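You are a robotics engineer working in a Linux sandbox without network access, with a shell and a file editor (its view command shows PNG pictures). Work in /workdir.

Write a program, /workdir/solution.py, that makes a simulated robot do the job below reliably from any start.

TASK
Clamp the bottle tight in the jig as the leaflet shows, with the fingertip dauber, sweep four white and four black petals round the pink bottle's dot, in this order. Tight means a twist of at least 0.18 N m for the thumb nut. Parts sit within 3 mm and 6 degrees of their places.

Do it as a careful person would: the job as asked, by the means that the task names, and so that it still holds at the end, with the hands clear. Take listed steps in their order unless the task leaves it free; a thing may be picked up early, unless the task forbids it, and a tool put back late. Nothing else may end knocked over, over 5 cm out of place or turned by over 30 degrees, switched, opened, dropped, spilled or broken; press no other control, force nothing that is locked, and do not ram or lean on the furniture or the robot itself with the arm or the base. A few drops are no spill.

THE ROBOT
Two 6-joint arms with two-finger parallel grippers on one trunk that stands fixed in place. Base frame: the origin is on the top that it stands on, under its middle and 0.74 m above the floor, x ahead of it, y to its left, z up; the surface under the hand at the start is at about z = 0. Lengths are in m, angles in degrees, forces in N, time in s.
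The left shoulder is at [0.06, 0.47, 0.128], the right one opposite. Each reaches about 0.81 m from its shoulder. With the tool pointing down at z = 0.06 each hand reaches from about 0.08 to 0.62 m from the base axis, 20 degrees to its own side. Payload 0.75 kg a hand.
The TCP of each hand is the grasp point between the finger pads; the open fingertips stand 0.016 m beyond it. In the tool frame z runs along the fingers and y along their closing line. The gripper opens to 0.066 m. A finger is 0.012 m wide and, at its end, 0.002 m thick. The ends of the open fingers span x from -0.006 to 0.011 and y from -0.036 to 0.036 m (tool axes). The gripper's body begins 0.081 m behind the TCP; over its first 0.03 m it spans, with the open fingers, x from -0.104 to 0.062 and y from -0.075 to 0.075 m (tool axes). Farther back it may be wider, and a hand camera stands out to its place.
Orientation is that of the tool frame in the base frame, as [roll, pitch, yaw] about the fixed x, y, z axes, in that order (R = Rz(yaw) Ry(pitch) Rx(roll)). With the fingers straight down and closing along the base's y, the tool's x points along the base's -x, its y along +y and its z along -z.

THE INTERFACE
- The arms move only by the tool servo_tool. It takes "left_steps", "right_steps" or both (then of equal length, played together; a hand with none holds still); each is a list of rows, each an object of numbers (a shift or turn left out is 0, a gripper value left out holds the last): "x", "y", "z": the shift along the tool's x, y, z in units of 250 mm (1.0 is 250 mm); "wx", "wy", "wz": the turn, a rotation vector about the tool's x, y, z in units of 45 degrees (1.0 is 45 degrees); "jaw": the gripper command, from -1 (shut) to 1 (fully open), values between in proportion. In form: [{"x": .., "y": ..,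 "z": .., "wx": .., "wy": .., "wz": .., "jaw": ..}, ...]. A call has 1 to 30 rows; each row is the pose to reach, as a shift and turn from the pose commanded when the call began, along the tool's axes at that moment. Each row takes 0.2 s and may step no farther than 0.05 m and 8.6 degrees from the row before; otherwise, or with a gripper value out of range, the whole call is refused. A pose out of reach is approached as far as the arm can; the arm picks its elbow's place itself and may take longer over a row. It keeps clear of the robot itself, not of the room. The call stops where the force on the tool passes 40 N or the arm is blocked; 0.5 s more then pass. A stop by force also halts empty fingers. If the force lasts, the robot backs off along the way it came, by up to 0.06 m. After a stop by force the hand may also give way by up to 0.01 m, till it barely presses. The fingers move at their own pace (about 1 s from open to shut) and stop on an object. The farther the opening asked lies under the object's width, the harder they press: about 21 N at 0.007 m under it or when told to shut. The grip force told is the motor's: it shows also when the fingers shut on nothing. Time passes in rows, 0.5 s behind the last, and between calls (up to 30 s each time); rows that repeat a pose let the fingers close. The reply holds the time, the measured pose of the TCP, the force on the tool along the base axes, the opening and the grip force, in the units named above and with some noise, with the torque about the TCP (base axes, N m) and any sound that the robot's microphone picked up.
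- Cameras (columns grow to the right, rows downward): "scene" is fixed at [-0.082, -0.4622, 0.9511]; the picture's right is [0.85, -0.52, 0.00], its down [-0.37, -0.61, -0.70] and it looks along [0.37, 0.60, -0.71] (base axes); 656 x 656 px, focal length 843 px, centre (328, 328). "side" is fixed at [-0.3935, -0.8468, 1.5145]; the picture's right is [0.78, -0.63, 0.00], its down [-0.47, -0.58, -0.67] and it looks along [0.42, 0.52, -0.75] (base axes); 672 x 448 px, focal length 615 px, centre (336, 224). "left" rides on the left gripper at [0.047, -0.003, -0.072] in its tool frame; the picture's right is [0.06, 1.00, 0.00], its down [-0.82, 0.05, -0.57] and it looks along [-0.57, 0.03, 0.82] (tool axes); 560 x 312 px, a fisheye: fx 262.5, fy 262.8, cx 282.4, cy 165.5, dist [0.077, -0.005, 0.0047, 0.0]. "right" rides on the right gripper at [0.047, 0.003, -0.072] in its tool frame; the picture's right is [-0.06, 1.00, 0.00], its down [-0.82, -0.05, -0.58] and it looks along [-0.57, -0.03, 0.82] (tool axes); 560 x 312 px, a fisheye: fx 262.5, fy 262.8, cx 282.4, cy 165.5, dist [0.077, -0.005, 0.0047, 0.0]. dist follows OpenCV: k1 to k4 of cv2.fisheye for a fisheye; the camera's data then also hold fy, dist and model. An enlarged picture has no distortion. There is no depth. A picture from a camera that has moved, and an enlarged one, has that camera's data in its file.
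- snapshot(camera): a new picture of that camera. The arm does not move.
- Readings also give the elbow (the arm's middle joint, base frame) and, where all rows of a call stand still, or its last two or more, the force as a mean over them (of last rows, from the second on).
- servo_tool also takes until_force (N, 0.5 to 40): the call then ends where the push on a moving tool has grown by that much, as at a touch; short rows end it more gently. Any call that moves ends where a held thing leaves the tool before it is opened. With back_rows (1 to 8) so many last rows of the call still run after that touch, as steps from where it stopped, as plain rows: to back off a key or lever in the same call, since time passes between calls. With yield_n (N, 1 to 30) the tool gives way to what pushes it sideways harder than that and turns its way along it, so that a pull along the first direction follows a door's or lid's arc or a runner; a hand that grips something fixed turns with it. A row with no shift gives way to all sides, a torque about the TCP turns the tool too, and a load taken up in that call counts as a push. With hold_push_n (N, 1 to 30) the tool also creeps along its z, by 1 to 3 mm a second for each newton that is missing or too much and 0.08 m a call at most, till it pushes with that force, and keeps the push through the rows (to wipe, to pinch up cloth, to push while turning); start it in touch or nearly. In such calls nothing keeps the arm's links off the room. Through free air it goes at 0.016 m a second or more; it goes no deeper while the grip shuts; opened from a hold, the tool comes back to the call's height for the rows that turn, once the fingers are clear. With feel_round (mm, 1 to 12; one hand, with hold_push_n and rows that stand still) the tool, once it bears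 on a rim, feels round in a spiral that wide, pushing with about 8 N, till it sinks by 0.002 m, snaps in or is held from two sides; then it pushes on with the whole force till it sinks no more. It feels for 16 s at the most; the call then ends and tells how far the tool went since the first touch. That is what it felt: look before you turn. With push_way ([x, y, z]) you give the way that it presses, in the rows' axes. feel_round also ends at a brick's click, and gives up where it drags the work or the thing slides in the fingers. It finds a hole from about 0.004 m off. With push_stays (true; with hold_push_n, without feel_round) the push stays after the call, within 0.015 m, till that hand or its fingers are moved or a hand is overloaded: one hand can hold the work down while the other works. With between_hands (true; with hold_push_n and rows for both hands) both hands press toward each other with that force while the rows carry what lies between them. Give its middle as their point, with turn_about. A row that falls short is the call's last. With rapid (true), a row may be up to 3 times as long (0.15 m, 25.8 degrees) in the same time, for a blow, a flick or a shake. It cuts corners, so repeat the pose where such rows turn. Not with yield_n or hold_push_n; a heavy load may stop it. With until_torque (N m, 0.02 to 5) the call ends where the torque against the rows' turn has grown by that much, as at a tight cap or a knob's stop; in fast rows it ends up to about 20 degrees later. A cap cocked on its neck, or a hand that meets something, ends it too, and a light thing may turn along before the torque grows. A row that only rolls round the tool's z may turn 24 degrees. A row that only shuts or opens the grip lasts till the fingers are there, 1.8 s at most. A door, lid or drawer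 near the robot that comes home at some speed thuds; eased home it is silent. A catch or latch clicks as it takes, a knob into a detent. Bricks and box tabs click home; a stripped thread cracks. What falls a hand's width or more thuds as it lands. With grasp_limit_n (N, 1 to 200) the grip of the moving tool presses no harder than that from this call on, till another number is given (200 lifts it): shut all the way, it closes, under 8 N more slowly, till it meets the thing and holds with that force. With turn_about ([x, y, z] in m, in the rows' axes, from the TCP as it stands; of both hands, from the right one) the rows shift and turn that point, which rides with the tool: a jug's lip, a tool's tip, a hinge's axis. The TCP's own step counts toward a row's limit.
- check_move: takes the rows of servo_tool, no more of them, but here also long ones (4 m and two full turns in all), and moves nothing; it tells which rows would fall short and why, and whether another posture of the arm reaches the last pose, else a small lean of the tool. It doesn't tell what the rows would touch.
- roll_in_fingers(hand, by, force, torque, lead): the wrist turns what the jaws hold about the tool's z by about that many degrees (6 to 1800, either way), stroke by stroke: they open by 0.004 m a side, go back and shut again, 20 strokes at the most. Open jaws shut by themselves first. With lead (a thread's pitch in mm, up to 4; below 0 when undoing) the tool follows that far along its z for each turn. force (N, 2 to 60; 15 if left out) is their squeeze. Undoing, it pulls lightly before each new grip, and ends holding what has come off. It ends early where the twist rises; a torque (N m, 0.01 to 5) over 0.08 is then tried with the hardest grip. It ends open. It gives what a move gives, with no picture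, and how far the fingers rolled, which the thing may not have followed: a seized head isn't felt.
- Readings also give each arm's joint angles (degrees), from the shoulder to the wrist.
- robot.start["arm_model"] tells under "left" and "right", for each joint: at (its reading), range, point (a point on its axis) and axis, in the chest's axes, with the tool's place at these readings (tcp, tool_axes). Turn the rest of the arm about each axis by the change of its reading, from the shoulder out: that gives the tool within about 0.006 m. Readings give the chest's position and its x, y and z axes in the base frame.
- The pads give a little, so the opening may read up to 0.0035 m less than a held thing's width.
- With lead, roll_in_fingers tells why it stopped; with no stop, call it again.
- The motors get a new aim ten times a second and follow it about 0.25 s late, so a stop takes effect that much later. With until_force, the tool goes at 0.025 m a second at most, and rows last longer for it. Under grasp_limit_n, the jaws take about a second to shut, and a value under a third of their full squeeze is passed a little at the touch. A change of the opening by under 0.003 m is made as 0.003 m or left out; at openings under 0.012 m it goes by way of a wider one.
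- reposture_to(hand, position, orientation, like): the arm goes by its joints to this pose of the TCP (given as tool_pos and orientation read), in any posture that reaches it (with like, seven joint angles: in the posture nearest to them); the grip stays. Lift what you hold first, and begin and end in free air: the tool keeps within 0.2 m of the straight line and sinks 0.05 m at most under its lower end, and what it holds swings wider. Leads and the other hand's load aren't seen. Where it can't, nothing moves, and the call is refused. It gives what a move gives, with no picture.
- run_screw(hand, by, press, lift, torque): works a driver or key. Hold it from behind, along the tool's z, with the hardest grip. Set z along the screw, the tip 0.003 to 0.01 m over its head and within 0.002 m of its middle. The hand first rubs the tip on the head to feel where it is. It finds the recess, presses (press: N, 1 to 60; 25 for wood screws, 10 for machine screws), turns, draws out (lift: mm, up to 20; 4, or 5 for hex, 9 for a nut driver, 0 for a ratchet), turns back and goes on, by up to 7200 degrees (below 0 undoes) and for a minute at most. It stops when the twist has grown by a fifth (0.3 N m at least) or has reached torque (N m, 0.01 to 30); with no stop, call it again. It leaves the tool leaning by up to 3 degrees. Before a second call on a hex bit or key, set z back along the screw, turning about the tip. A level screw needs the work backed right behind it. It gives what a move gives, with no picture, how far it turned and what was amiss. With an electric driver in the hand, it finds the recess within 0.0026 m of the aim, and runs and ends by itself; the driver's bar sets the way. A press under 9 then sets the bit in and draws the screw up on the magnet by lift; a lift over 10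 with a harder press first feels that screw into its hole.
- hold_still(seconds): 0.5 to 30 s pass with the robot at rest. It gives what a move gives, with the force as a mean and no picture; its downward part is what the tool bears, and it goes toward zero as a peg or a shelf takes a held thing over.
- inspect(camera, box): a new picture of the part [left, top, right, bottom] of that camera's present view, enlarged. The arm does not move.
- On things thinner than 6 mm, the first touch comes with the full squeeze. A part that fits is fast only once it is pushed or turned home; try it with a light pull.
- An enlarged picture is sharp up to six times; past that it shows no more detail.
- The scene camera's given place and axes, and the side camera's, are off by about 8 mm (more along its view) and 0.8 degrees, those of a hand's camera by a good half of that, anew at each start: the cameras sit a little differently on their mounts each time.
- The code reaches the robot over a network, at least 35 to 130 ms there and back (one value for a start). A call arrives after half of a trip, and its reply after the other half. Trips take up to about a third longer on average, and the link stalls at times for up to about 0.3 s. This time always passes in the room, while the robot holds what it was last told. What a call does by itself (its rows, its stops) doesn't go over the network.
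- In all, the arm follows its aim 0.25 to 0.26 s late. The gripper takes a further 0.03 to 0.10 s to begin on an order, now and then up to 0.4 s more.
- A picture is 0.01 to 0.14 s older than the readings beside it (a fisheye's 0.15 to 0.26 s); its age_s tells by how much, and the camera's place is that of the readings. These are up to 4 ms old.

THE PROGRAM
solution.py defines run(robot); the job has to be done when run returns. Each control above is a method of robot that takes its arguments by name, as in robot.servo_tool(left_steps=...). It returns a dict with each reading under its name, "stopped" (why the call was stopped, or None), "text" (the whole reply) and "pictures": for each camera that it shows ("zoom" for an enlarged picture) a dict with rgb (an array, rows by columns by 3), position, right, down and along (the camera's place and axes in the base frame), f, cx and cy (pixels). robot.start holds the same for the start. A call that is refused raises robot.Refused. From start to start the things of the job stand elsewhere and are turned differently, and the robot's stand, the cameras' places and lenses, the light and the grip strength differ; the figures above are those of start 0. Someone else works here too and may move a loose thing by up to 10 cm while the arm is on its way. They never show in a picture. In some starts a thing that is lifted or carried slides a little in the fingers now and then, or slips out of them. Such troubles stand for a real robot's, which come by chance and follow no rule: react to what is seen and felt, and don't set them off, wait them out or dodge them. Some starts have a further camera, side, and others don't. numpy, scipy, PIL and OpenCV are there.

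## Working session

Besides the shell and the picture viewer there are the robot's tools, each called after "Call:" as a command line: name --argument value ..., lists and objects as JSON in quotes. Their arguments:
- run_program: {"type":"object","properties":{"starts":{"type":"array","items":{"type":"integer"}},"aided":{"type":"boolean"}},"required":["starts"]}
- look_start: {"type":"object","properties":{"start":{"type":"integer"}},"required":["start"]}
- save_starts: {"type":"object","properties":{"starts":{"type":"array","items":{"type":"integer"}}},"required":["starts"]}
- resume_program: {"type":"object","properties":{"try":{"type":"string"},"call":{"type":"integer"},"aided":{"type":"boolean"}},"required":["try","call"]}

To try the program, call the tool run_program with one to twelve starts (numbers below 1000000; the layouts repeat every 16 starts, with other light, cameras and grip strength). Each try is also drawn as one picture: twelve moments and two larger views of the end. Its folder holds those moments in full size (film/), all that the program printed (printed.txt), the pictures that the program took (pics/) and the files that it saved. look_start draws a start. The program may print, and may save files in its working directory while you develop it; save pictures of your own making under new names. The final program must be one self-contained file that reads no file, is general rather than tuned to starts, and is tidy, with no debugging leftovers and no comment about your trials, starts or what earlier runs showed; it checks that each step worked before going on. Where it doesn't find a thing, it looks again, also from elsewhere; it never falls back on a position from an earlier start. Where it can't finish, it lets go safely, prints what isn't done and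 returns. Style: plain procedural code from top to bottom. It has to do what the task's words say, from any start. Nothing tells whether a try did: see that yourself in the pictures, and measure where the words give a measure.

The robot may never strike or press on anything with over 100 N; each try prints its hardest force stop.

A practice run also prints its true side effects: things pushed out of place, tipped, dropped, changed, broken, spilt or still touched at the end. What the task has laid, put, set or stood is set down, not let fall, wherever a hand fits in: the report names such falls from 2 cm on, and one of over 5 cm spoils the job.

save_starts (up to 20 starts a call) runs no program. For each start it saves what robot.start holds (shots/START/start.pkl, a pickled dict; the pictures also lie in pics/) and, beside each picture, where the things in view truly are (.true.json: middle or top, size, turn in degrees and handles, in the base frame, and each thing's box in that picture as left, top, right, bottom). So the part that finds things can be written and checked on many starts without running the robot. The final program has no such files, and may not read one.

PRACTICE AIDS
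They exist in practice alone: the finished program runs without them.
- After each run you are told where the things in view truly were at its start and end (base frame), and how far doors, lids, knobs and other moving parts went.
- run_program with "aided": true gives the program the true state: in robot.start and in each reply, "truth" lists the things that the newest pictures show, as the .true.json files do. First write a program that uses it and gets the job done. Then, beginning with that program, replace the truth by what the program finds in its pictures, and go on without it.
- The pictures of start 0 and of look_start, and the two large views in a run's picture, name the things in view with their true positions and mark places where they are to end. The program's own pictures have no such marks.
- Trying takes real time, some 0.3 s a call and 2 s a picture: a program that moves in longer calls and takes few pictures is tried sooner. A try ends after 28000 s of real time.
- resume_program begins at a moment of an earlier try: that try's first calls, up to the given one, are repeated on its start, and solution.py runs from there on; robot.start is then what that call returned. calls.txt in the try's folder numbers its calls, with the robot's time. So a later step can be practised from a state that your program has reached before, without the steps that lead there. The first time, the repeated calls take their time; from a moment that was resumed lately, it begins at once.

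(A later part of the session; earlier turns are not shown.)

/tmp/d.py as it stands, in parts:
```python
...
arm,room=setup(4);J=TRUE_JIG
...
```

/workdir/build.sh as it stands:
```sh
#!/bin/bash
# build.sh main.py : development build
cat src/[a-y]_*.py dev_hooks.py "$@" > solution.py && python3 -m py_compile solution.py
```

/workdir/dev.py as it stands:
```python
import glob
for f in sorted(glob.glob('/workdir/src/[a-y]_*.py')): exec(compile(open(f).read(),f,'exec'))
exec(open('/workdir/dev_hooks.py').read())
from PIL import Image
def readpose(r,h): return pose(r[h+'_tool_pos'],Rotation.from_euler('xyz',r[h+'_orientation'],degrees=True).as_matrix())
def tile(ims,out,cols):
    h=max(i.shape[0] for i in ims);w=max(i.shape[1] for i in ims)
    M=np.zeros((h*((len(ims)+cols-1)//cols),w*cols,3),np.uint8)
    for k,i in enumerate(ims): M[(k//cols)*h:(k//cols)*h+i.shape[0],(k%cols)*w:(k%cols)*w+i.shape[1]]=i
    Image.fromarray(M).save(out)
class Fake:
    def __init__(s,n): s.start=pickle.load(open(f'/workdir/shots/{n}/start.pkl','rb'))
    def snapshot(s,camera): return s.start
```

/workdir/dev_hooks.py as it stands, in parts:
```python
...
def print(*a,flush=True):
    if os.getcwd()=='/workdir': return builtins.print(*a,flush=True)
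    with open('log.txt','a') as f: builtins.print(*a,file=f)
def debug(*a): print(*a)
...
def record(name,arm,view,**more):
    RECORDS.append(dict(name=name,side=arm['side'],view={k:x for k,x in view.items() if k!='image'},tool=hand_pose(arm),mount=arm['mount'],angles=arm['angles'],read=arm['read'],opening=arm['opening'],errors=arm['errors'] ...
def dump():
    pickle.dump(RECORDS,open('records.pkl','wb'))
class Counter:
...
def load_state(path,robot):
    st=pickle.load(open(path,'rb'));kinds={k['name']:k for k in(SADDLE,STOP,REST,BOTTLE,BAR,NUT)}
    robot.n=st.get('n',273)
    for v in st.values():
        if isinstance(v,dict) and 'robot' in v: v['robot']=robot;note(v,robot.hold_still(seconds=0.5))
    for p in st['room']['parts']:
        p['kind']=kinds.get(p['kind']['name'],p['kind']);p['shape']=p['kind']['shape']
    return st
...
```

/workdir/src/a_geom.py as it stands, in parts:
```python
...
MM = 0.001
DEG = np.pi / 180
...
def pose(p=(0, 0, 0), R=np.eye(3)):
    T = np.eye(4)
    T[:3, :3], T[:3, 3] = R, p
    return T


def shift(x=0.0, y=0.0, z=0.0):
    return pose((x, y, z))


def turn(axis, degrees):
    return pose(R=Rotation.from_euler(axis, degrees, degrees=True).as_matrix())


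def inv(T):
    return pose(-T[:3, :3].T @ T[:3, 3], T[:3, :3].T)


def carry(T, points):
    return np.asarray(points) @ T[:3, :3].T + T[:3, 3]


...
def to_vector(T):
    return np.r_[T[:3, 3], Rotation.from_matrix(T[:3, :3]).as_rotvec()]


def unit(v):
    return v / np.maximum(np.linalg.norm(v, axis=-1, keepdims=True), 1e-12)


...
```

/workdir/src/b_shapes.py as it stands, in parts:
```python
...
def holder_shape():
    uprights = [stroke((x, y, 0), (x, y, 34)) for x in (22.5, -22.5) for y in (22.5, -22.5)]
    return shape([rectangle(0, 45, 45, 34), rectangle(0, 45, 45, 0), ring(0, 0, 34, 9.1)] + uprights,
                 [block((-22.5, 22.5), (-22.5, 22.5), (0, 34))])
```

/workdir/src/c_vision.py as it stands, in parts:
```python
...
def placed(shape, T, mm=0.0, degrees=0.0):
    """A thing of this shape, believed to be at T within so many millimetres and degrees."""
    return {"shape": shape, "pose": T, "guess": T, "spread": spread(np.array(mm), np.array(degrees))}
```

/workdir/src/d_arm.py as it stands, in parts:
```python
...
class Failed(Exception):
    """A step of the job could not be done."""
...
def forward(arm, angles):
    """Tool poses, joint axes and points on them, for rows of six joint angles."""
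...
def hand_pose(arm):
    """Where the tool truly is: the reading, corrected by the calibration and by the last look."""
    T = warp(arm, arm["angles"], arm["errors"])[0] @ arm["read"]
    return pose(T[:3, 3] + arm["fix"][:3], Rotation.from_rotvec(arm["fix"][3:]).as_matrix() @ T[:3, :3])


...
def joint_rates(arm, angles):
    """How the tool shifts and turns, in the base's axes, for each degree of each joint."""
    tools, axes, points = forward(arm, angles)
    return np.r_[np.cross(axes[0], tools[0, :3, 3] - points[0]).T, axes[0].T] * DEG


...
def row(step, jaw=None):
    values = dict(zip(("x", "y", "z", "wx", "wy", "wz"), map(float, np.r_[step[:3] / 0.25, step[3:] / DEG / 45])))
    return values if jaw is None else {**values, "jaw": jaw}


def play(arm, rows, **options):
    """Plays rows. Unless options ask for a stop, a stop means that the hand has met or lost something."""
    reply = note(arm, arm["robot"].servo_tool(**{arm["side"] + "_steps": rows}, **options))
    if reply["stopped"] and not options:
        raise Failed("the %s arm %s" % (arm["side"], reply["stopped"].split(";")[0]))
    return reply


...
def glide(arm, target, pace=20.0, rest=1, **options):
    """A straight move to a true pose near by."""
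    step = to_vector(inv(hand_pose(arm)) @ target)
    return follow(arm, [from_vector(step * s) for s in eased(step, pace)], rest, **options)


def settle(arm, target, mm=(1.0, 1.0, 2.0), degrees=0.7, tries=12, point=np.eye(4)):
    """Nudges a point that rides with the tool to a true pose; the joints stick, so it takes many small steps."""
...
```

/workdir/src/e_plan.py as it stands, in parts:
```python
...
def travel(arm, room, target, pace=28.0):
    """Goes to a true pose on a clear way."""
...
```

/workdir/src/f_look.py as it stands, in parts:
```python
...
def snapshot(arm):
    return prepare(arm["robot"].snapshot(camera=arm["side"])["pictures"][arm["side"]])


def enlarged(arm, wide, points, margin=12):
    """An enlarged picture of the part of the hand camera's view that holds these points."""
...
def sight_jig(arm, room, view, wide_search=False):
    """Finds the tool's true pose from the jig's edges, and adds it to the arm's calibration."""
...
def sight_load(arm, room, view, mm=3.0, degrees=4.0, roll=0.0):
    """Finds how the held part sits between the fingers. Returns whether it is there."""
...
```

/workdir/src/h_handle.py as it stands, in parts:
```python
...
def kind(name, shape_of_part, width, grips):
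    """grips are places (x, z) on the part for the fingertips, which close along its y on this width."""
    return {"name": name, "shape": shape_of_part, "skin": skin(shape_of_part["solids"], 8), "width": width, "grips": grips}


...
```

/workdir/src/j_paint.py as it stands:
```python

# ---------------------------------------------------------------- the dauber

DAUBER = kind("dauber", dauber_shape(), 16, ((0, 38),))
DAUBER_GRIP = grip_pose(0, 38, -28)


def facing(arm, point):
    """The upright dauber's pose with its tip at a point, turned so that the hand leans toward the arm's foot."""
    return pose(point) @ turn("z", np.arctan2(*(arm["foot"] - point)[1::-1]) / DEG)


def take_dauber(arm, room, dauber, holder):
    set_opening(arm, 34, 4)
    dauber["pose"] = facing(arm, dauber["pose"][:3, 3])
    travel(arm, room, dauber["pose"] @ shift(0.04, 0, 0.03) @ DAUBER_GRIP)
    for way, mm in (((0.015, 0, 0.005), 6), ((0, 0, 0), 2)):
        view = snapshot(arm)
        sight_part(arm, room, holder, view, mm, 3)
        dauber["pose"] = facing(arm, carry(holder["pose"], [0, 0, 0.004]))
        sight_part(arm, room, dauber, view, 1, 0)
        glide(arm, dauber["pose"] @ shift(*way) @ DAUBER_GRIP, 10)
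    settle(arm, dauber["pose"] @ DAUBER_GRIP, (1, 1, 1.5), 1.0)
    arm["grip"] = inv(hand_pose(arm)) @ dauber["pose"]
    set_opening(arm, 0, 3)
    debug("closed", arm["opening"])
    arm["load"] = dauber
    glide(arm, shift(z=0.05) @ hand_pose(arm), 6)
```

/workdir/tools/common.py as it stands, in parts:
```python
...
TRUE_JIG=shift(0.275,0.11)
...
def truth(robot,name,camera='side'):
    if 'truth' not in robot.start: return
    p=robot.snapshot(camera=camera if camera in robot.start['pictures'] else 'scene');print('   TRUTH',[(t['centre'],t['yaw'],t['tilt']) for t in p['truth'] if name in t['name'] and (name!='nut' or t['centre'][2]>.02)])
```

```bash
cd /workdir; cat > /tmp/t4.py <<'E'
exec(open('/workdir/dev.py').read())
L,arm=pickle.load(open('/workdir/runs/027_start0/data.pkl','rb'))
G=arm['grip']@shift(z=.006);R=turn('z',-66.9)[:3,:3]
def ik(T,q):
    q=q.copy()
    for _ in range(8):
        t=forward(arm,q)[0][0];g=np.r_[T[:3,3]-t[:3,3],to_vector(T@inv(t))[3:]]
        q=q+np.linalg.solve(joint_rates(arm,q),g)
    return q
for k,l in enumerate(L[:101]):
    print(k,l['tag'],R@((l['C']@inv(L[0]['C']))[:3,3])/MM*0+R@(l['C'][:3,3]-L[0]['C'][:3,3])/MM,R@((l['C'])[:3,3]-(l['read'])[:3,3])/MM,to_vector(l['C']@inv(l['read']))[3:]@R.T/DEG,ik(l['C'],l['q'])-l['q'],l['q'][1:3])
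E
python3 /tmp/t4.py
```

```text
0 circle [0. 0. 0.] [ 1.66  2.23 -2.4 ] [0.1  0.09 0.24] [ 0.15  0.47 -0.28  0.04 -0.1  -0.01] [25.6 59.8]
1 circle [2.46 1.31 0.  ] [ 1.5   2.54 -2.5 ] [0.1  0.09 0.14] [ 0.32  0.48 -0.27 -0.04 -0.04  0.19] [26.2 58.8]
2 circle [4.65 3.03 0.  ] [ 0.99  1.69 -1.8 ] [ 0.01  0.1  -0.  ] [ 0.23  0.23 -0.06 -0.14 -0.1   0.24] [27.  57.7]
3 circle [6.52 5.11 0.  ] [ 1.38  1.61 -2.1 ] [ 0.01  0.1  -0.  ] [ 0.27  0.4  -0.24 -0.15 -0.12  0.32] [27.3 57.1]
4 circle [7.99 7.48 0.  ] [ 0.76  1.24 -2.9 ] [-0.07  0.21 -0.04] [ 0.15  0.37  0.05 -0.08 -0.2   0.23] [27.7 56.2]
5 circle [ 9.03 10.07  0.  ] [ 1.35  0.81 -2.4 ] [-0.08  0.11 -0.04] [ 0.16  0.44 -0.19 -0.12 -0.05  0.16] [27.9 56. ]
6 circle [ 9.61 12.79  0.  ] [ 1.17  1.48 -2.  ] [ 0.01  0.1  -0.  ] [ 0.17  0.39 -0.33 -0.16  0.03  0.3 ] [28.1 55.9]
7 circle [ 9.7  15.58  0.  ] [ 1.14  1.49 -2.2 ] [ 0.01  0.1  -0.1 ] [ 0.2   0.41 -0.27 -0.1   0.02  0.24] [28.1 55.8]
8 circle [ 9.31 18.34  0.  ] [ 0.89  2.14 -2.1 ] [ 0.01  0.1  -0.1 ] [ 0.22  0.31 -0.1  -0.13 -0.06  0.37] [28.1 55.8]
9 circle [ 8.44 20.99  0.  ] [ 0.11  1.79 -2.2 ] [ 0.01  0.1  -0.  ] [ 0.23  0.08  0.27 -0.07 -0.33  0.29] [28.1 55.8]
10 circle [ 7.13 23.45  0.  ] [-1.37  1.57 -2.1 ] [ 0.01  0.1  -0.1 ] [ 0.22 -0.25  0.92 -0.09 -0.56  0.18] [28.1 55.7]
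11 circle [ 5.41 25.65  0.  ] [-1.71  1.3   4.1 ] [ 0.04 -0.51 -0.06] [ 0.18 -0.79  0.64  0.   -0.46  0.23] [28.2 56.7]
12 circle [ 3.33 27.51  0.  ] [-2.4   1.69  8.3 ] [ 0.08 -1.01 -0.02] [ 0.2  -1.31  0.8   0.01 -0.5   0.25] [28.2 57.4]
13 circle [ 0.96 28.99  0.  ] [-2.6   2.68  9.  ] [ 0.08 -1.01 -0.02] [ 0.28 -1.3   0.66 -0.06 -0.48  0.32] [27.6 58.5]
14 circle [-1.63 30.03  0.  ] [-3.18  2.07  9.8 ] [ 0.08 -1.01 -0.02] [ 0.21 -1.44  0.69 -0.01 -0.38  0.34] [27.1 59.5]
15 circle [-4.36 30.6   0.  ] [-3.72  1.08  8.7 ] [ 0.08 -1.01 -0.12] [ 0.19 -1.51  1.06 -0.04 -0.49  0.21] [26.5 60.2]
16 circle [-7.14 30.69  0.  ] [-3.53  1.58  8.8 ] [ 0.08 -1.01 -0.02] [ 0.21 -1.58  1.04 -0.04 -0.49  0.21] [25.9 61.3]
17 circle [-9.9 30.3  0. ] [-2.85  1.02  9.  ] [ 0.08 -1.01 -0.02] [ 0.17 -1.34  0.69 -0.02 -0.38  0.15] [25.  62.7]
18 circle [-12.55  29.43   0.  ] [-2.57  0.42  8.  ] [ 0.09 -0.91 -0.02] [ 0.08 -1.17  0.58  0.03 -0.34  0.03] [24.2 63.8]
19 circle [-15.02  28.12   0.  ] [-3.03  1.05  8.7 ] [ 0.17 -1.02  0.02] [ 0.03 -1.35  0.8   0.11 -0.36  0.05] [23.8 64.5]
20 circle [-17.21  26.4    0.  ] [-2.4  0.1  7.1] [ 0.18 -0.92  0.02] [-0.08 -1.17  0.8   0.2  -0.54 -0.09] [23.1 65.3]
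21 circle [-19.07  24.32   0.  ] [-2.41 -0.21  8.1 ] [ 0.18 -0.92  0.02] [-0.03 -1.2   0.57  0.22 -0.37 -0.17] [22.7 66.2]
22 circle [-20.55  21.96   0.  ] [-2.69 -0.54  7.8 ] [ 0.09 -0.91 -0.02] [-0.12 -1.25  0.7   0.15 -0.44 -0.2 ] [22.4 66.6]
23 circle [-21.59  19.37   0.  ] [-2.51 -0.11  7.5 ] [ 0.09 -0.91 -0.02] [-0.03 -1.19  0.68  0.2  -0.45 -0.15] [22.1 67. ]
24 circle [-22.16  16.64   0.  ] [-2.71 -0.94  8.8 ] [ 0.08 -1.01 -0.02] [-0.17 -1.32  0.58  0.15 -0.3  -0.12] [22.1 67.3]
25 circle [-22.25  13.85   0.  ] [-2.81 -0.9   8.7 ] [ 0.09 -0.91 -0.02] [-0.12 -1.24  0.61  0.21 -0.29 -0.2 ] [22.  67.3]
26 circle [-21.86  11.09   0.  ] [-2.57 -0.25  8.3 ] [ 0.09 -0.91  0.08] [-0.06 -1.15  0.47  0.16 -0.22 -0.17] [22.  67.3]
27 circle [-20.99   8.44   0.  ] [-1.6  -0.57  8.  ] [ 0.   -0.9   0.04] [-0.09 -0.94  0.16  0.1  -0.09 -0.21] [22.  67.3]
28 circle [-19.68   5.98   0.  ] [-0.55 -0.65  6.4 ] [ 0.01 -0.81  0.04] [-0.09 -0.64 -0.12  0.13 -0.1  -0.22] [22.  67.1]
29 circle [-17.96   3.78   0.  ] [ 0.27 -0.72  2.5 ] [ 0.05 -0.41  0.04] [-0.15 -0.13 -0.04  0.14 -0.16 -0.09] [21.9 66.4]
30 circle [-15.88   1.92   0.  ] [ 1.08 -0.63 -2.  ] [ 0.01  0.1  -0.  ] [-0.07  0.35 -0.1   0.13 -0.07 -0.11] [21.9 65.7]
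31 circle [-13.52   0.45   0.  ] [ 0.95 -0.34 -2.1 ] [0.02 0.2  0.  ] [-0.04  0.31 -0.18  0.1  -0.04 -0.07] [22.5 64.9]
32 circle [-10.93  -0.59   0.  ] [ 1.11 -0.78 -1.9 ] [0.1  0.09 0.04] [-0.06  0.33 -0.15  0.14 -0.08 -0.16] [23.1 63.9]
33 circle [-8.2  -1.17  0.  ] [ 0.9  -0.33 -2.8 ] [0.1  0.09 0.04] [-0.02  0.28  0.12  0.05 -0.29 -0.09] [23.8 62.6]
34 circle [-5.41 -1.26  0.  ] [ 0.7  -0.29 -2.7 ] [ 0.01  0.1  -0.  ] [-0.02  0.25  0.05  0.04 -0.19 -0.06] [24.5 61.6]
35 circle [-2.65 -0.87  0.  ] [ 0.65  0.32 -2.2 ] [ 0.1   0.09 -0.06] [ 0.04  0.22  0.07  0.   -0.19  0.04] [25.2 60.5]
36 circle [0. 0. 0.] [ 1.24  1.18 -3.1 ] [ 0.1   0.09 -0.06] [ 0.15  0.37  0.02 -0.06 -0.3   0.19] [25.7 59.5]
37 circle [2.46 1.31 0.  ] [ 1.45  2.41 -2.8 ] [ 0.01  0.1  -0.  ] [ 0.32  0.38 -0.17 -0.14 -0.14  0.29] [26.3 58.7]
38 circle [4.65 3.03 0.  ] [ 0.91  1.11 -2.  ] [ 0.01  0.1  -0.  ] [ 0.23  0.33 -0.06 -0.14 -0.1   0.24] [26.9 57.7]
39 circle [6.52 5.11 0.  ] [ 1.32  1.48 -2.6 ] [-0.08  0.11 -0.04] [ 0.17  0.4  -0.14 -0.15 -0.12  0.22] [27.3 57. ]
40 circle [7.99 7.48 0.  ] [ 1.05  0.82 -1.9 ] [-0.07  0.21 -0.04] [ 0.15  0.37 -0.25 -0.08 -0.    0.13] [27.7 56.5]
41 circle [ 9.03 10.07  0.  ] [ 1.48  1.52 -2.1 ] [-0.07  0.21 -0.04] [ 0.16  0.54 -0.49 -0.12  0.15  0.26] [27.8 56.3]
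42 circle [ 9.61 12.79  0.  ] [ 0.93  1.27 -2.2 ] [ 0.01  0.1  -0.  ] [ 0.17  0.39 -0.13 -0.16 -0.07  0.2 ] [28.1 55.7]
43 circle [ 9.7  15.58  0.  ] [ 0.3   0.92 -2.3 ] [ 0.01  0.1  -0.1 ] [ 0.1   0.21  0.13 -0.1  -0.18  0.14] [28.3 55.4]
44 circle [ 9.31 18.34  0.  ] [ 0.07  0.49 -2.2 ] [ 0.01  0.1  -0.1 ] [ 0.12  0.01  0.4  -0.03 -0.36  0.07] [28.4 55.3]
45 circle [ 8.44 20.99  0.  ] [-0.88  1.04 -2.4 ] [ 0.01  0.1  -0.1 ] [ 0.13 -0.22  0.77 -0.07 -0.53  0.19] [28.4 55.3]
46 circle [ 7.13 23.45  0.  ] [-1.89  1.02 -1.8 ] [ 0.   0.  -0.1] [ 0.12 -0.55  1.22  0.01 -0.76  0.18] [28.4 55.4]
47 circle [ 5.41 25.65  0.  ] [-2.33  1.48  5.1 ] [ 0.03 -0.61 -0.06] [ 0.18 -0.99  0.94  0.   -0.56  0.23] [28.4 56.4]
48 circle [ 3.33 27.51  0.  ] [-2.82  0.64  9.9 ] [ 0.07 -1.11 -0.12] [ 0.1  -1.31  0.7   0.01 -0.4   0.15] [28.2 57.5]
49 circle [ 0.96 28.99  0.  ] [-2.88  1.04  9.1 ] [ 0.08 -1.01 -0.02] [ 0.08 -1.3   0.76  0.04 -0.38  0.12] [27.6 58.4]
50 circle [-1.63 30.03  0.  ] [-2.83  1.25 10.1 ] [ 0.08 -1.01 -0.02] [ 0.11 -1.44  0.69 -0.01 -0.28  0.14] [27.1 59.5]
51 circle [-4.36 30.6   0.  ] [-2.46  1.19  9.1 ] [ 0.08 -1.01 -0.02] [ 0.19 -1.21  0.56 -0.04 -0.29  0.21] [26.2 60.7]
52 circle [-7.14 30.69  0.  ] [-2.71  1.71  9.1 ] [ 0.08 -1.01 -0.02] [ 0.21 -1.28  0.64 -0.04 -0.39  0.21] [25.6 61.7]
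53 circle [-9.9 30.3  0. ] [-2.54  1.05  9.2 ] [ 0.08 -1.01 -0.02] [ 0.17 -1.34  0.69 -0.02 -0.38  0.15] [25.  62.7]
54 circle [-12.55  29.43   0.  ] [-2.97  0.58  8.4 ] [ 0.09 -0.91 -0.02] [-0.02 -1.27  0.68  0.03 -0.34  0.03] [24.3 63.7]
55 circle [-15.02  28.12   0.  ] [-3.26 -0.46  8.2 ] [ 0.17 -1.02  0.02] [-0.07 -1.45  1.    0.11 -0.56 -0.05] [23.9 64.3]
56 circle [-17.21  26.4    0.  ] [-2.26 -0.49  8.5 ] [ 0.18 -0.92  0.02] [-0.08 -1.17  0.5   0.2  -0.24 -0.09] [23.1 65.6]
57 circle [-19.07  24.32   0.  ] [-3.11 -0.61  7.6 ] [ 0.18 -0.92  0.02] [-0.13 -1.3   0.87  0.22 -0.47 -0.17] [22.8 65.9]
58 circle [-20.55  21.96   0.  ] [-3.09 -0.61  8.  ] [ 0.17 -1.02  0.02] [-0.12 -1.35  0.8   0.15 -0.44 -0.2 ] [22.5 66.5]
59 circle [-21.59  19.37   0.  ] [-2.57 -0.24  8.5 ] [ 0.09 -0.91 -0.02] [-0.03 -1.19  0.58  0.2  -0.25 -0.15] [22.1 67.1]
60 circle [-22.16  16.64   0.  ] [-2.91  0.06  8.5 ] [ 0.09 -0.91 -0.02] [-0.07 -1.32  0.68  0.15 -0.3  -0.12] [22.1 67.2]
61 circle [-22.25  13.85   0.  ] [-2.95  0.45  8.2 ] [ 0.09 -0.91  0.08] [ 0.08 -1.24  0.61  0.11 -0.29  0.  ] [22.  67.3]
62 circle [-21.86  11.09   0.  ] [-2.43 -0.3   8.1 ] [ 0.09 -0.91  0.08] [-0.06 -1.15  0.47  0.06 -0.22 -0.07] [22.  67.3]
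63 circle [-20.99   8.44   0.  ] [-1.6   0.19  7.7 ] [ 0.   -0.9   0.04] [ 0.01 -0.94  0.16  0.1  -0.09 -0.01] [22.  67.3]
64 circle [-19.68   5.98   0.  ] [-0.02 -0.09  7.7 ] [ 0.   -0.9   0.04] [ 0.01 -0.54 -0.32  0.03  0.   -0.02] [21.9 67.3]
65 circle [-17.96   3.78   0.  ] [ 0.77 -0.62  3.7 ] [ 0.04 -0.51  0.04] [-0.15 -0.13 -0.34  0.14  0.04 -0.19] [21.9 66.7]
66 circle [-15.88   1.92   0.  ] [1.52 0.11 0.1 ] [ 0.09 -0.01  0.04] [ 0.03  0.35 -0.5   0.03  0.13 -0.01] [21.9 66.1]
67 circle [-13.52   0.45   0.  ] [ 1.24 -0.76 -1.9 ] [0.02 0.2  0.  ] [-0.04  0.41 -0.28  0.1   0.06 -0.07] [22.4 65. ]
68 circle [-10.93  -0.59   0.  ] [ 1.17  0.11 -1.7 ] [0.1  0.09 0.04] [ 0.04  0.33 -0.25  0.04  0.02 -0.06] [23.1 64. ]
69 circle [-8.2  -1.17  0.  ] [ 1.35 -0.36 -1.3 ] [0.1  0.09 0.04] [-0.02  0.38 -0.38  0.05  0.01 -0.09] [23.7 63.1]
70 circle [-5.41 -1.26  0.  ] [ 1.1  -0.22 -2.6 ] [0.1  0.09 0.04] [-0.02  0.45 -0.25  0.04 -0.09 -0.06] [24.3 61.9]
71 circle [-2.65 -0.87  0.  ] [ 1.63  0.31 -2.2 ] [ 0.1   0.09 -0.06] [ 0.04  0.52 -0.43  0.    0.01  0.04] [24.9 61. ]
72 home [-6.28 14.72  0.  ] [-1.21  0.03  2.7 ] [-0.04 -0.4  -0.3 ] [ 0.09 -0.53  0.5  -0.2  -0.4   0.37] [25.  61.6]
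73 z [-6.28 14.72  0.  ] [-0.64  0.49  3.5 ] [ 0.04 -0.51 -0.16] [ 0.09 -0.53  0.3  -0.1  -0.3   0.27] [25.  61.8]
74 z [-6.28 14.72  2.  ] [-0.55  0.53  5.4 ] [ 0.04 -0.51 -0.06] [ 0.09 -0.5  -0.13 -0.1   0.11  0.19] [25.  61.8]
75 z [-6.28 14.72  4.  ] [0.46 0.2  7.8 ] [ 0.01 -0.81 -0.16] [ 0.09 -0.37 -0.57 -0.11  0.11  0.22] [24.9 61.8]
76 z [-6.28 14.72  6.  ] [0.5 0.1 6.2] [ 0.02 -0.71 -0.16] [ 0.09 -0.33 -0.42 -0.12  0.11  0.25] [24.9 61.2]
77 z [-6.28 14.72  8.  ] [0.91 0.17 8.  ] [ 0.01 -0.81 -0.16] [ 0.09 -0.29 -0.87 -0.13  0.32  0.27] [24.9 61.2]
78 z [-6.28 14.72 10.  ] [0.79 0.45 6.5 ] [ 0.02 -0.71 -0.16] [ 0.09 -0.24 -0.62 -0.14  0.13  0.2 ] [24.9 60.5]
79 z [-6.28 14.72 12.  ] [0.68 0.18 4.9 ] [ 0.04 -0.51 -0.16] [ 0.09 -0.19 -0.58 -0.05  0.14  0.23] [24.9 60. ]
80 z [-6.28 14.72 14.  ] [0.47 0.42 4.2 ] [-0.04 -0.4  -0.2 ] [ 0.09 -0.04 -0.55 -0.06  0.16  0.25] [24.8 59.5]
81 z [-6.28 14.72 12.  ] [0.38 0.38 2.  ] [-0.04 -0.4  -0.2 ] [ 0.09 -0.19  0.02 -0.05 -0.26  0.23] [24.9 59.4]
82 z [-6.28 14.72 10.  ] [-0.64  0.49 -0.5 ] [-0.01 -0.1  -0.1 ] [ 0.09 -0.24  0.48 -0.04 -0.37  0.2 ] [24.9 59.4]
83 z [-6.28 14.72  8.  ] [-0.88  0.28 -1.2 ] [ 0.   0.  -0.1] [ 0.09 -0.29  0.73 -0.03 -0.48  0.17] [24.9 59.6]
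84 z [-6.28 14.72  6.  ] [-1.23  0.34 -1.1 ] [ 0.   0.  -0.1] [ 0.09 -0.33  0.68 -0.02 -0.39  0.15] [24.9 60.1]
85 z [-6.28 14.72  4.  ] [-1.35  0.62 -1.  ] [ 0.   0.  -0.1] [ 0.09 -0.37  0.73 -0.01 -0.39  0.12] [24.9 60.5]
86 z [-6.28 14.72  2.  ] [-1.57  0.63 -0.2 ] [-0.01 -0.1  -0.  ] [ 0.09 -0.4   0.67 -0.   -0.39  0.09] [24.9 61. ]
87 z [-6.28 14.72  0.  ] [-1.72  0.46 -1.1 ] [0. 0. 0.] [ 0.09 -0.43  0.9   0.   -0.5   0.07] [24.9 61.2]
88 z [-6.28 14.72 -2.  ] [-1.94  0.48 -2.2 ] [0. 0. 0.] [ 0.09 -0.46  1.12  0.01 -0.69  0.04] [24.9 61.4]
89 z [-6.28 14.72 -4.  ] [-1.1   0.29  0.2 ] [-0.03 -0.3   0.  ] [ 0.09 -0.48  0.84  0.02 -0.59  0.01] [24.9 62.1]
90 z [-6.28 14.72 -6.  ] [-1.71  0.69  0.2 ] [ 0.07 -0.21  0.04] [ 0.09 -0.5   0.86  0.03 -0.58 -0.02] [24.9 62.5]
91 z [-6.28 14.72 -8.  ] [-1.81  1.18 -0.5 ] [ 0.16 -0.22  0.08] [ 0.09 -0.52  0.97  0.14 -0.67 -0.04] [24.9 62.8]
92 z [ -6.28  14.72 -10.  ] [-1.92  0.92 -0.5 ] [ 0.16 -0.22  0.08] [ 0.09 -0.53  1.07  0.16 -0.66 -0.07] [24.9 63.1]
93 z [ -6.28  14.72 -12.  ] [-0.89  0.82  2.3 ] [ 0.13 -0.52  0.08] [ 0.09 -0.54  0.57  0.17 -0.55 -0.1 ] [24.9 64. ]
94 z [ -6.28  14.72 -14.  ] [-1.23  1.11  1.2 ] [ 0.14 -0.42  0.18] [ 0.09 -0.55  0.76  0.18 -0.64 -0.12] [24.9 64.2]
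95 z [ -6.28  14.72 -12.  ] [-1.1   1.05  3.3 ] [ 0.14 -0.42  0.18] [ 0.09 -0.54  0.37  0.17 -0.15 -0.1 ] [24.9 64.2]
96 z [ -6.28  14.72 -10.  ] [-0.34  1.05  5.6 ] [ 0.12 -0.62  0.08] [ 0.09 -0.53 -0.03  0.16 -0.06 -0.07] [24.9 64.2]
97 z [-6.28 14.72 -8.  ] [0.13 0.71 6.3 ] [ 0.11 -0.71  0.08] [ 0.09 -0.52 -0.23  0.14 -0.07 -0.04] [24.9 64. ]
98 z [-6.28 14.72 -6.  ] [-0.43  1.01  4.8 ] [ 0.12 -0.62  0.08] [ 0.09 -0.4  -0.04  0.13 -0.08 -0.02] [24.8 63.4]
99 z [-6.28 14.72 -4.  ] [-0.02  1.08  4.8 ] [ 0.12 -0.62  0.08] [ 0.09 -0.38 -0.06  0.12 -0.19  0.01] [24.8 63. ]
100 z [-6.28 14.72 -2.  ] [0.32 0.79 5.7 ] [ 0.11 -0.71 -0.02] [ 0.09 -0.36 -0.28  0.11 -0.09  0.04] [24.8 62.8]
```

```bash
cd /workdir; cat >> src/j_paint.py <<'E'


# ---------------------------------------------------------------- painting

BALL = shift(z=6 * MM)         # the middle of the dauber's round tip
BODY = 35.8 * MM               # the bottle's radius
PRESS, DRAG, SLIP = 2.0 * MM, 6.0 * MM, 0.6


def ball(arm):
    return (hand_pose(arm) @ arm["grip"] @ BALL)[:3, 3]


def round_dot(dot, along, across, above=0.0):
    """Points over the bottle's side, from their distances along its surface from the dot."""
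    angle = np.asarray(across) / BODY
    return carry(dot, np.stack([along + 0 * angle, (BODY + above) * np.sin(angle), (BODY + above) * np.cos(angle) - BODY], -1))


def creep(arm, touch, point):
    """Sends the tip's command to a point, and tilts the hand so that the wrist moves outward by a little at least.

    Shoulder and elbow then keep sliding the same way, their friction stays the same, and how far
    the command lies beyond a surface tells how hard the tip presses on it.
    """
    aim = touch["aim"]
    inward = unit((arm["foot"] - aim[:3, 3]) * [1, 1, 0])
    tilt = max(1.1 * MM + (point - aim[:3, 3]) @ inward, 0) / 0.18
    touch["aim"] = pose(point, Rotation.from_rotvec(tilt * np.cross(inward, [0, 0, 1])).as_matrix() @ aim[:3, :3])
    held = arm["grip"] @ BALL
    play(arm, [row(to_vector(held @ inv(aim) @ touch["aim"] @ inv(held)))])
    LOG.append(dict(aim=touch["aim"], ball=ball(arm), read=arm["read"], q=arm["angles"], f=arm["force"], tag=touch.get("tag")))
    return point - ball(arm)


def touch_down(arm, point):
    """Brings the tip's middle lightly down to a point, give or take a few millimetres in height."""
    above = facing(arm, point) @ shift(0.016, 0, 0.014) @ turn("y", 5)
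    settle(arm, above, (3, 3, 2), 1.5, point=arm["grip"] @ BALL)
    touch = {"aim": hand_pose(arm) @ arm["grip"] @ BALL, "tag": "air"}
    lead = creep(arm, touch, touch["aim"][:3, 3] - 0.008 * above[:3, 0] - [0, 0, 0.005])
    leads = [creep(arm, touch, point + lead + carry(pose(R=above[:3, :3]), [back * MM, 0, (7 + back / 2) * MM])) for back in (5, 3, 1.5, 0)]
    touch["lead"], touch["tag"] = np.mean(leads[1:], 0), "down"
    for height in np.arange(5, -9, -1.0) * MM:
        aim = point + touch["lead"] + [0, 0, height]
        if (touch["lead"] - creep(arm, touch, aim))[2] > 0.8 * PRESS:
            return touch
    raise Failed("the dauber's tip meets nothing")


def sweep(arm, dot, radius, start, end):
    """Sweeps one petal, an arc round the dot."""
    angles = np.linspace(start, end, int(abs(end - start) * DEG * radius / (1.5 * MM)) + 1) * DEG
    path = round_dot(dot, radius * np.cos(angles), radius * np.sin(angles), 6 * MM)
    normals = unit(path - round_dot(dot, radius * np.cos(angles), radius * np.sin(angles)))
    touch = touch_down(arm, path[0])
    sideways = unit(np.cross([0, 0, 1], path[0] - arm["foot"]))
    extra, height = np.zeros(3), ((ball(arm) - path[0]) @ normals[0]) / normals[0, 2]
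    touch["tag"] = "stroke"
    for point, normal, way in zip(path[1:], normals[1:], unit(np.diff(path, axis=0))):
        pull = DRAG * ((SLIP * way - normal) @ sideways) * sideways
        lead = creep(arm, touch, point + touch["lead"] + pull + extra + [0, 0, height - PRESS])
        miss = point - ball(arm)
        height += 0.5 * (-(miss @ normal) / normal[2] - height)
        extra += (0.5 * miss + 0.3 * (miss @ sideways) * sideways) * [1, 1, 0]
        local = carry(inv(dot), ball(arm));arc = BODY * np.arctan2(local[1], local[2] + BODY)
        LOG[-1].update(point=point, normal=normal, dot=dot, lead=touch["lead"])
        debug("  r %.1f a %.0f" % (np.hypot(local[0], arc) / MM, np.arctan2(arc, local[0]) / DEG), miss / MM, "h %.1f" % (height / MM), "d", (lead - touch["lead"]) / MM)
    glide(arm, shift(z=0.03) @ hand_pose(arm), 15)
E
cat > /tmp/x10.py <<'E'
LOG=[]
def run(robot):
    global PRESS,DRAG
    robot=Counter(robot)
    st=load_state('/workdir/runs/023_start0/state_paint.pkl',robot);arm,room=st['right'],st['room'];J=room['jig']['pose'];F=J@inv(TRUE_JIG)
    try:
        dauber={**placed(DAUBER['shape'],F@shift(.432,-.125,.004)),'kind':DAUBER};holder={**placed(holder_shape(),F@shift(.432,-.125)),'kind':kind('block',holder_shape(),45,())}
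        room['parts']+=[dauber,holder]
        take_dauber(arm,room,dauber,holder);sight_load(arm,room,snapshot(arm))
        dot=F@shift(.275,.056,.1088)@turn('z',90);D=dot[:3,3]
        def look():
            for back in((0.03,0.03,0.04),(-0.0,-0.035,0.035)):
                travel(arm,room,facing(arm,D)@shift(*back)@inv(arm['grip']))
                v=snapshot(arm);sight_jig(arm,room,v);sight_load(arm,room,v);record('w',arm,v,dot=dot,grip=arm['grip']);record('z',arm,enlarged(arm,v,np.array([D+.025,D-.025,D+[.025,-.025,0],D+[-.025,.025,0]]),0),dot=dot,grip=arm['grip'])
        look()
        for blob,a0,a1,p,rad in(((.4372,-.3039),-95,5,1.5,.016),((.4372,-.3039),95,-5,2.5,.016),((.4372,-.3039),185,85,2,.016),((.4372,-.3039),175,275,2,.016),((.4386,-.2526),-50,50,2,.013),((.4386,-.2526),140,40,2,.013)):
            W=carry(F,[*blob,.021]);PRESS=2*MM
            travel(arm,room,facing(arm,W)@shift(.016,0,.02)@inv(arm['grip']))
            t=touch_down(arm,W);print('dip',(ball(arm)-W)/MM,t['lead']/MM,arm['reply']['t']);truth(robot,'dauber')
            glide(arm,shift(z=.03)@hand_pose(arm),15)
            travel(arm,room,facing(arm,D)@shift(.02,0,.03)@inv(arm['grip']))
            v=snapshot(arm);sight_jig(arm,room,v);sight_load(arm,room,v)
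            PRESS=p*MM;DRAG=3*PRESS
            sweep(arm,dot,rad,a0,a1)
            look()
    except Failed as e: print('FAILED',e)
    finally: dump();pickle.dump((LOG,{k:v for k,v in arm.items() if k not in('robot','reply')}),open('data.pkl','wb'))
E
./build.sh tools/common.py /tmp/x10.py
```

```text
(no output)
```

Call:
resume_program --try "023_start0" --call 612 --aided true

```text
start 0: the program ran to its end; ended at 1348 s after 353 calls; force stops 0; side effects: none; picture: runs/028_start0/film.png
truly, at the start (base frame, m): bottle saddle middle [0.499, 0.213, 0.023], turned 6.0 degrees; end stop middle [0.43, 0.485, 0.043], turned -90.0 degrees; bottle saddle middle [0.304, 0.399, 0.023], turned 152.0 degrees; end stop middle [0.43, 0.385, 0.043], turned -90.0 degrees; neck rest middle [0.177, 0.31, 0.037], turned -140.0 degrees; clamp bar middle [0.203, 0.471, 0.007], turned 158.0 degrees; pink bottle middle [0.43, 0.1, 0.04], turned 0.0 degrees; thumb nut middle [0.361, 0.246, 0.009], turned -58.0 degrees; thumb nut middle [0.463, 0.581, 0.009], turned -14.0 degrees; fingertip dauber middle [0.432, -0.125, 0.05], turned -90.0 degrees; drying rack middle [0.28, -0.285, 0.014], turned -90.0 degrees; resin palette middle [0.445, -0.273, 0.008], turned 82.0 degrees; drying rack leaflet middle [0.624, -0.335, 0.133], turned -90.0 degrees
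truly, at the end (base frame, m): bottle saddle middle [0.275, 0.005, 0.029], turned 90.0 degrees; end stop middle [0.275, -0.045, 0.045], turned -90.0 degrees; bottle saddle middle [0.275, 0.095, 0.029], turned 90.0 degrees; end stop middle [0.275, 0.264, 0.045], turned -90.0 degrees; neck rest middle [0.274, 0.2, 0.055], turned -91.0 degrees; clamp bar middle [0.276, 0.2, 0.099], turned 90.0 degrees; pink bottle middle [0.275, 0.108, 0.073], turned 0.0 degrees; thumb nut middle [0.239, 0.2, 0.115], turned -119.0 degrees; thumb nut middle [0.311, 0.2, 0.115], turned 12.0 degrees; fingertip dauber middle [0.242, 0.061, 0.196], turned -69.0 degrees; drying rack middle [0.28, -0.285, 0.014], turned -90.0 degrees; jig leaflet middle [0.629, 0.128, 0.133], turned -89.0 degrees; resin palette middle [0.445, -0.273, 0.008], turned 83.0 degrees
```

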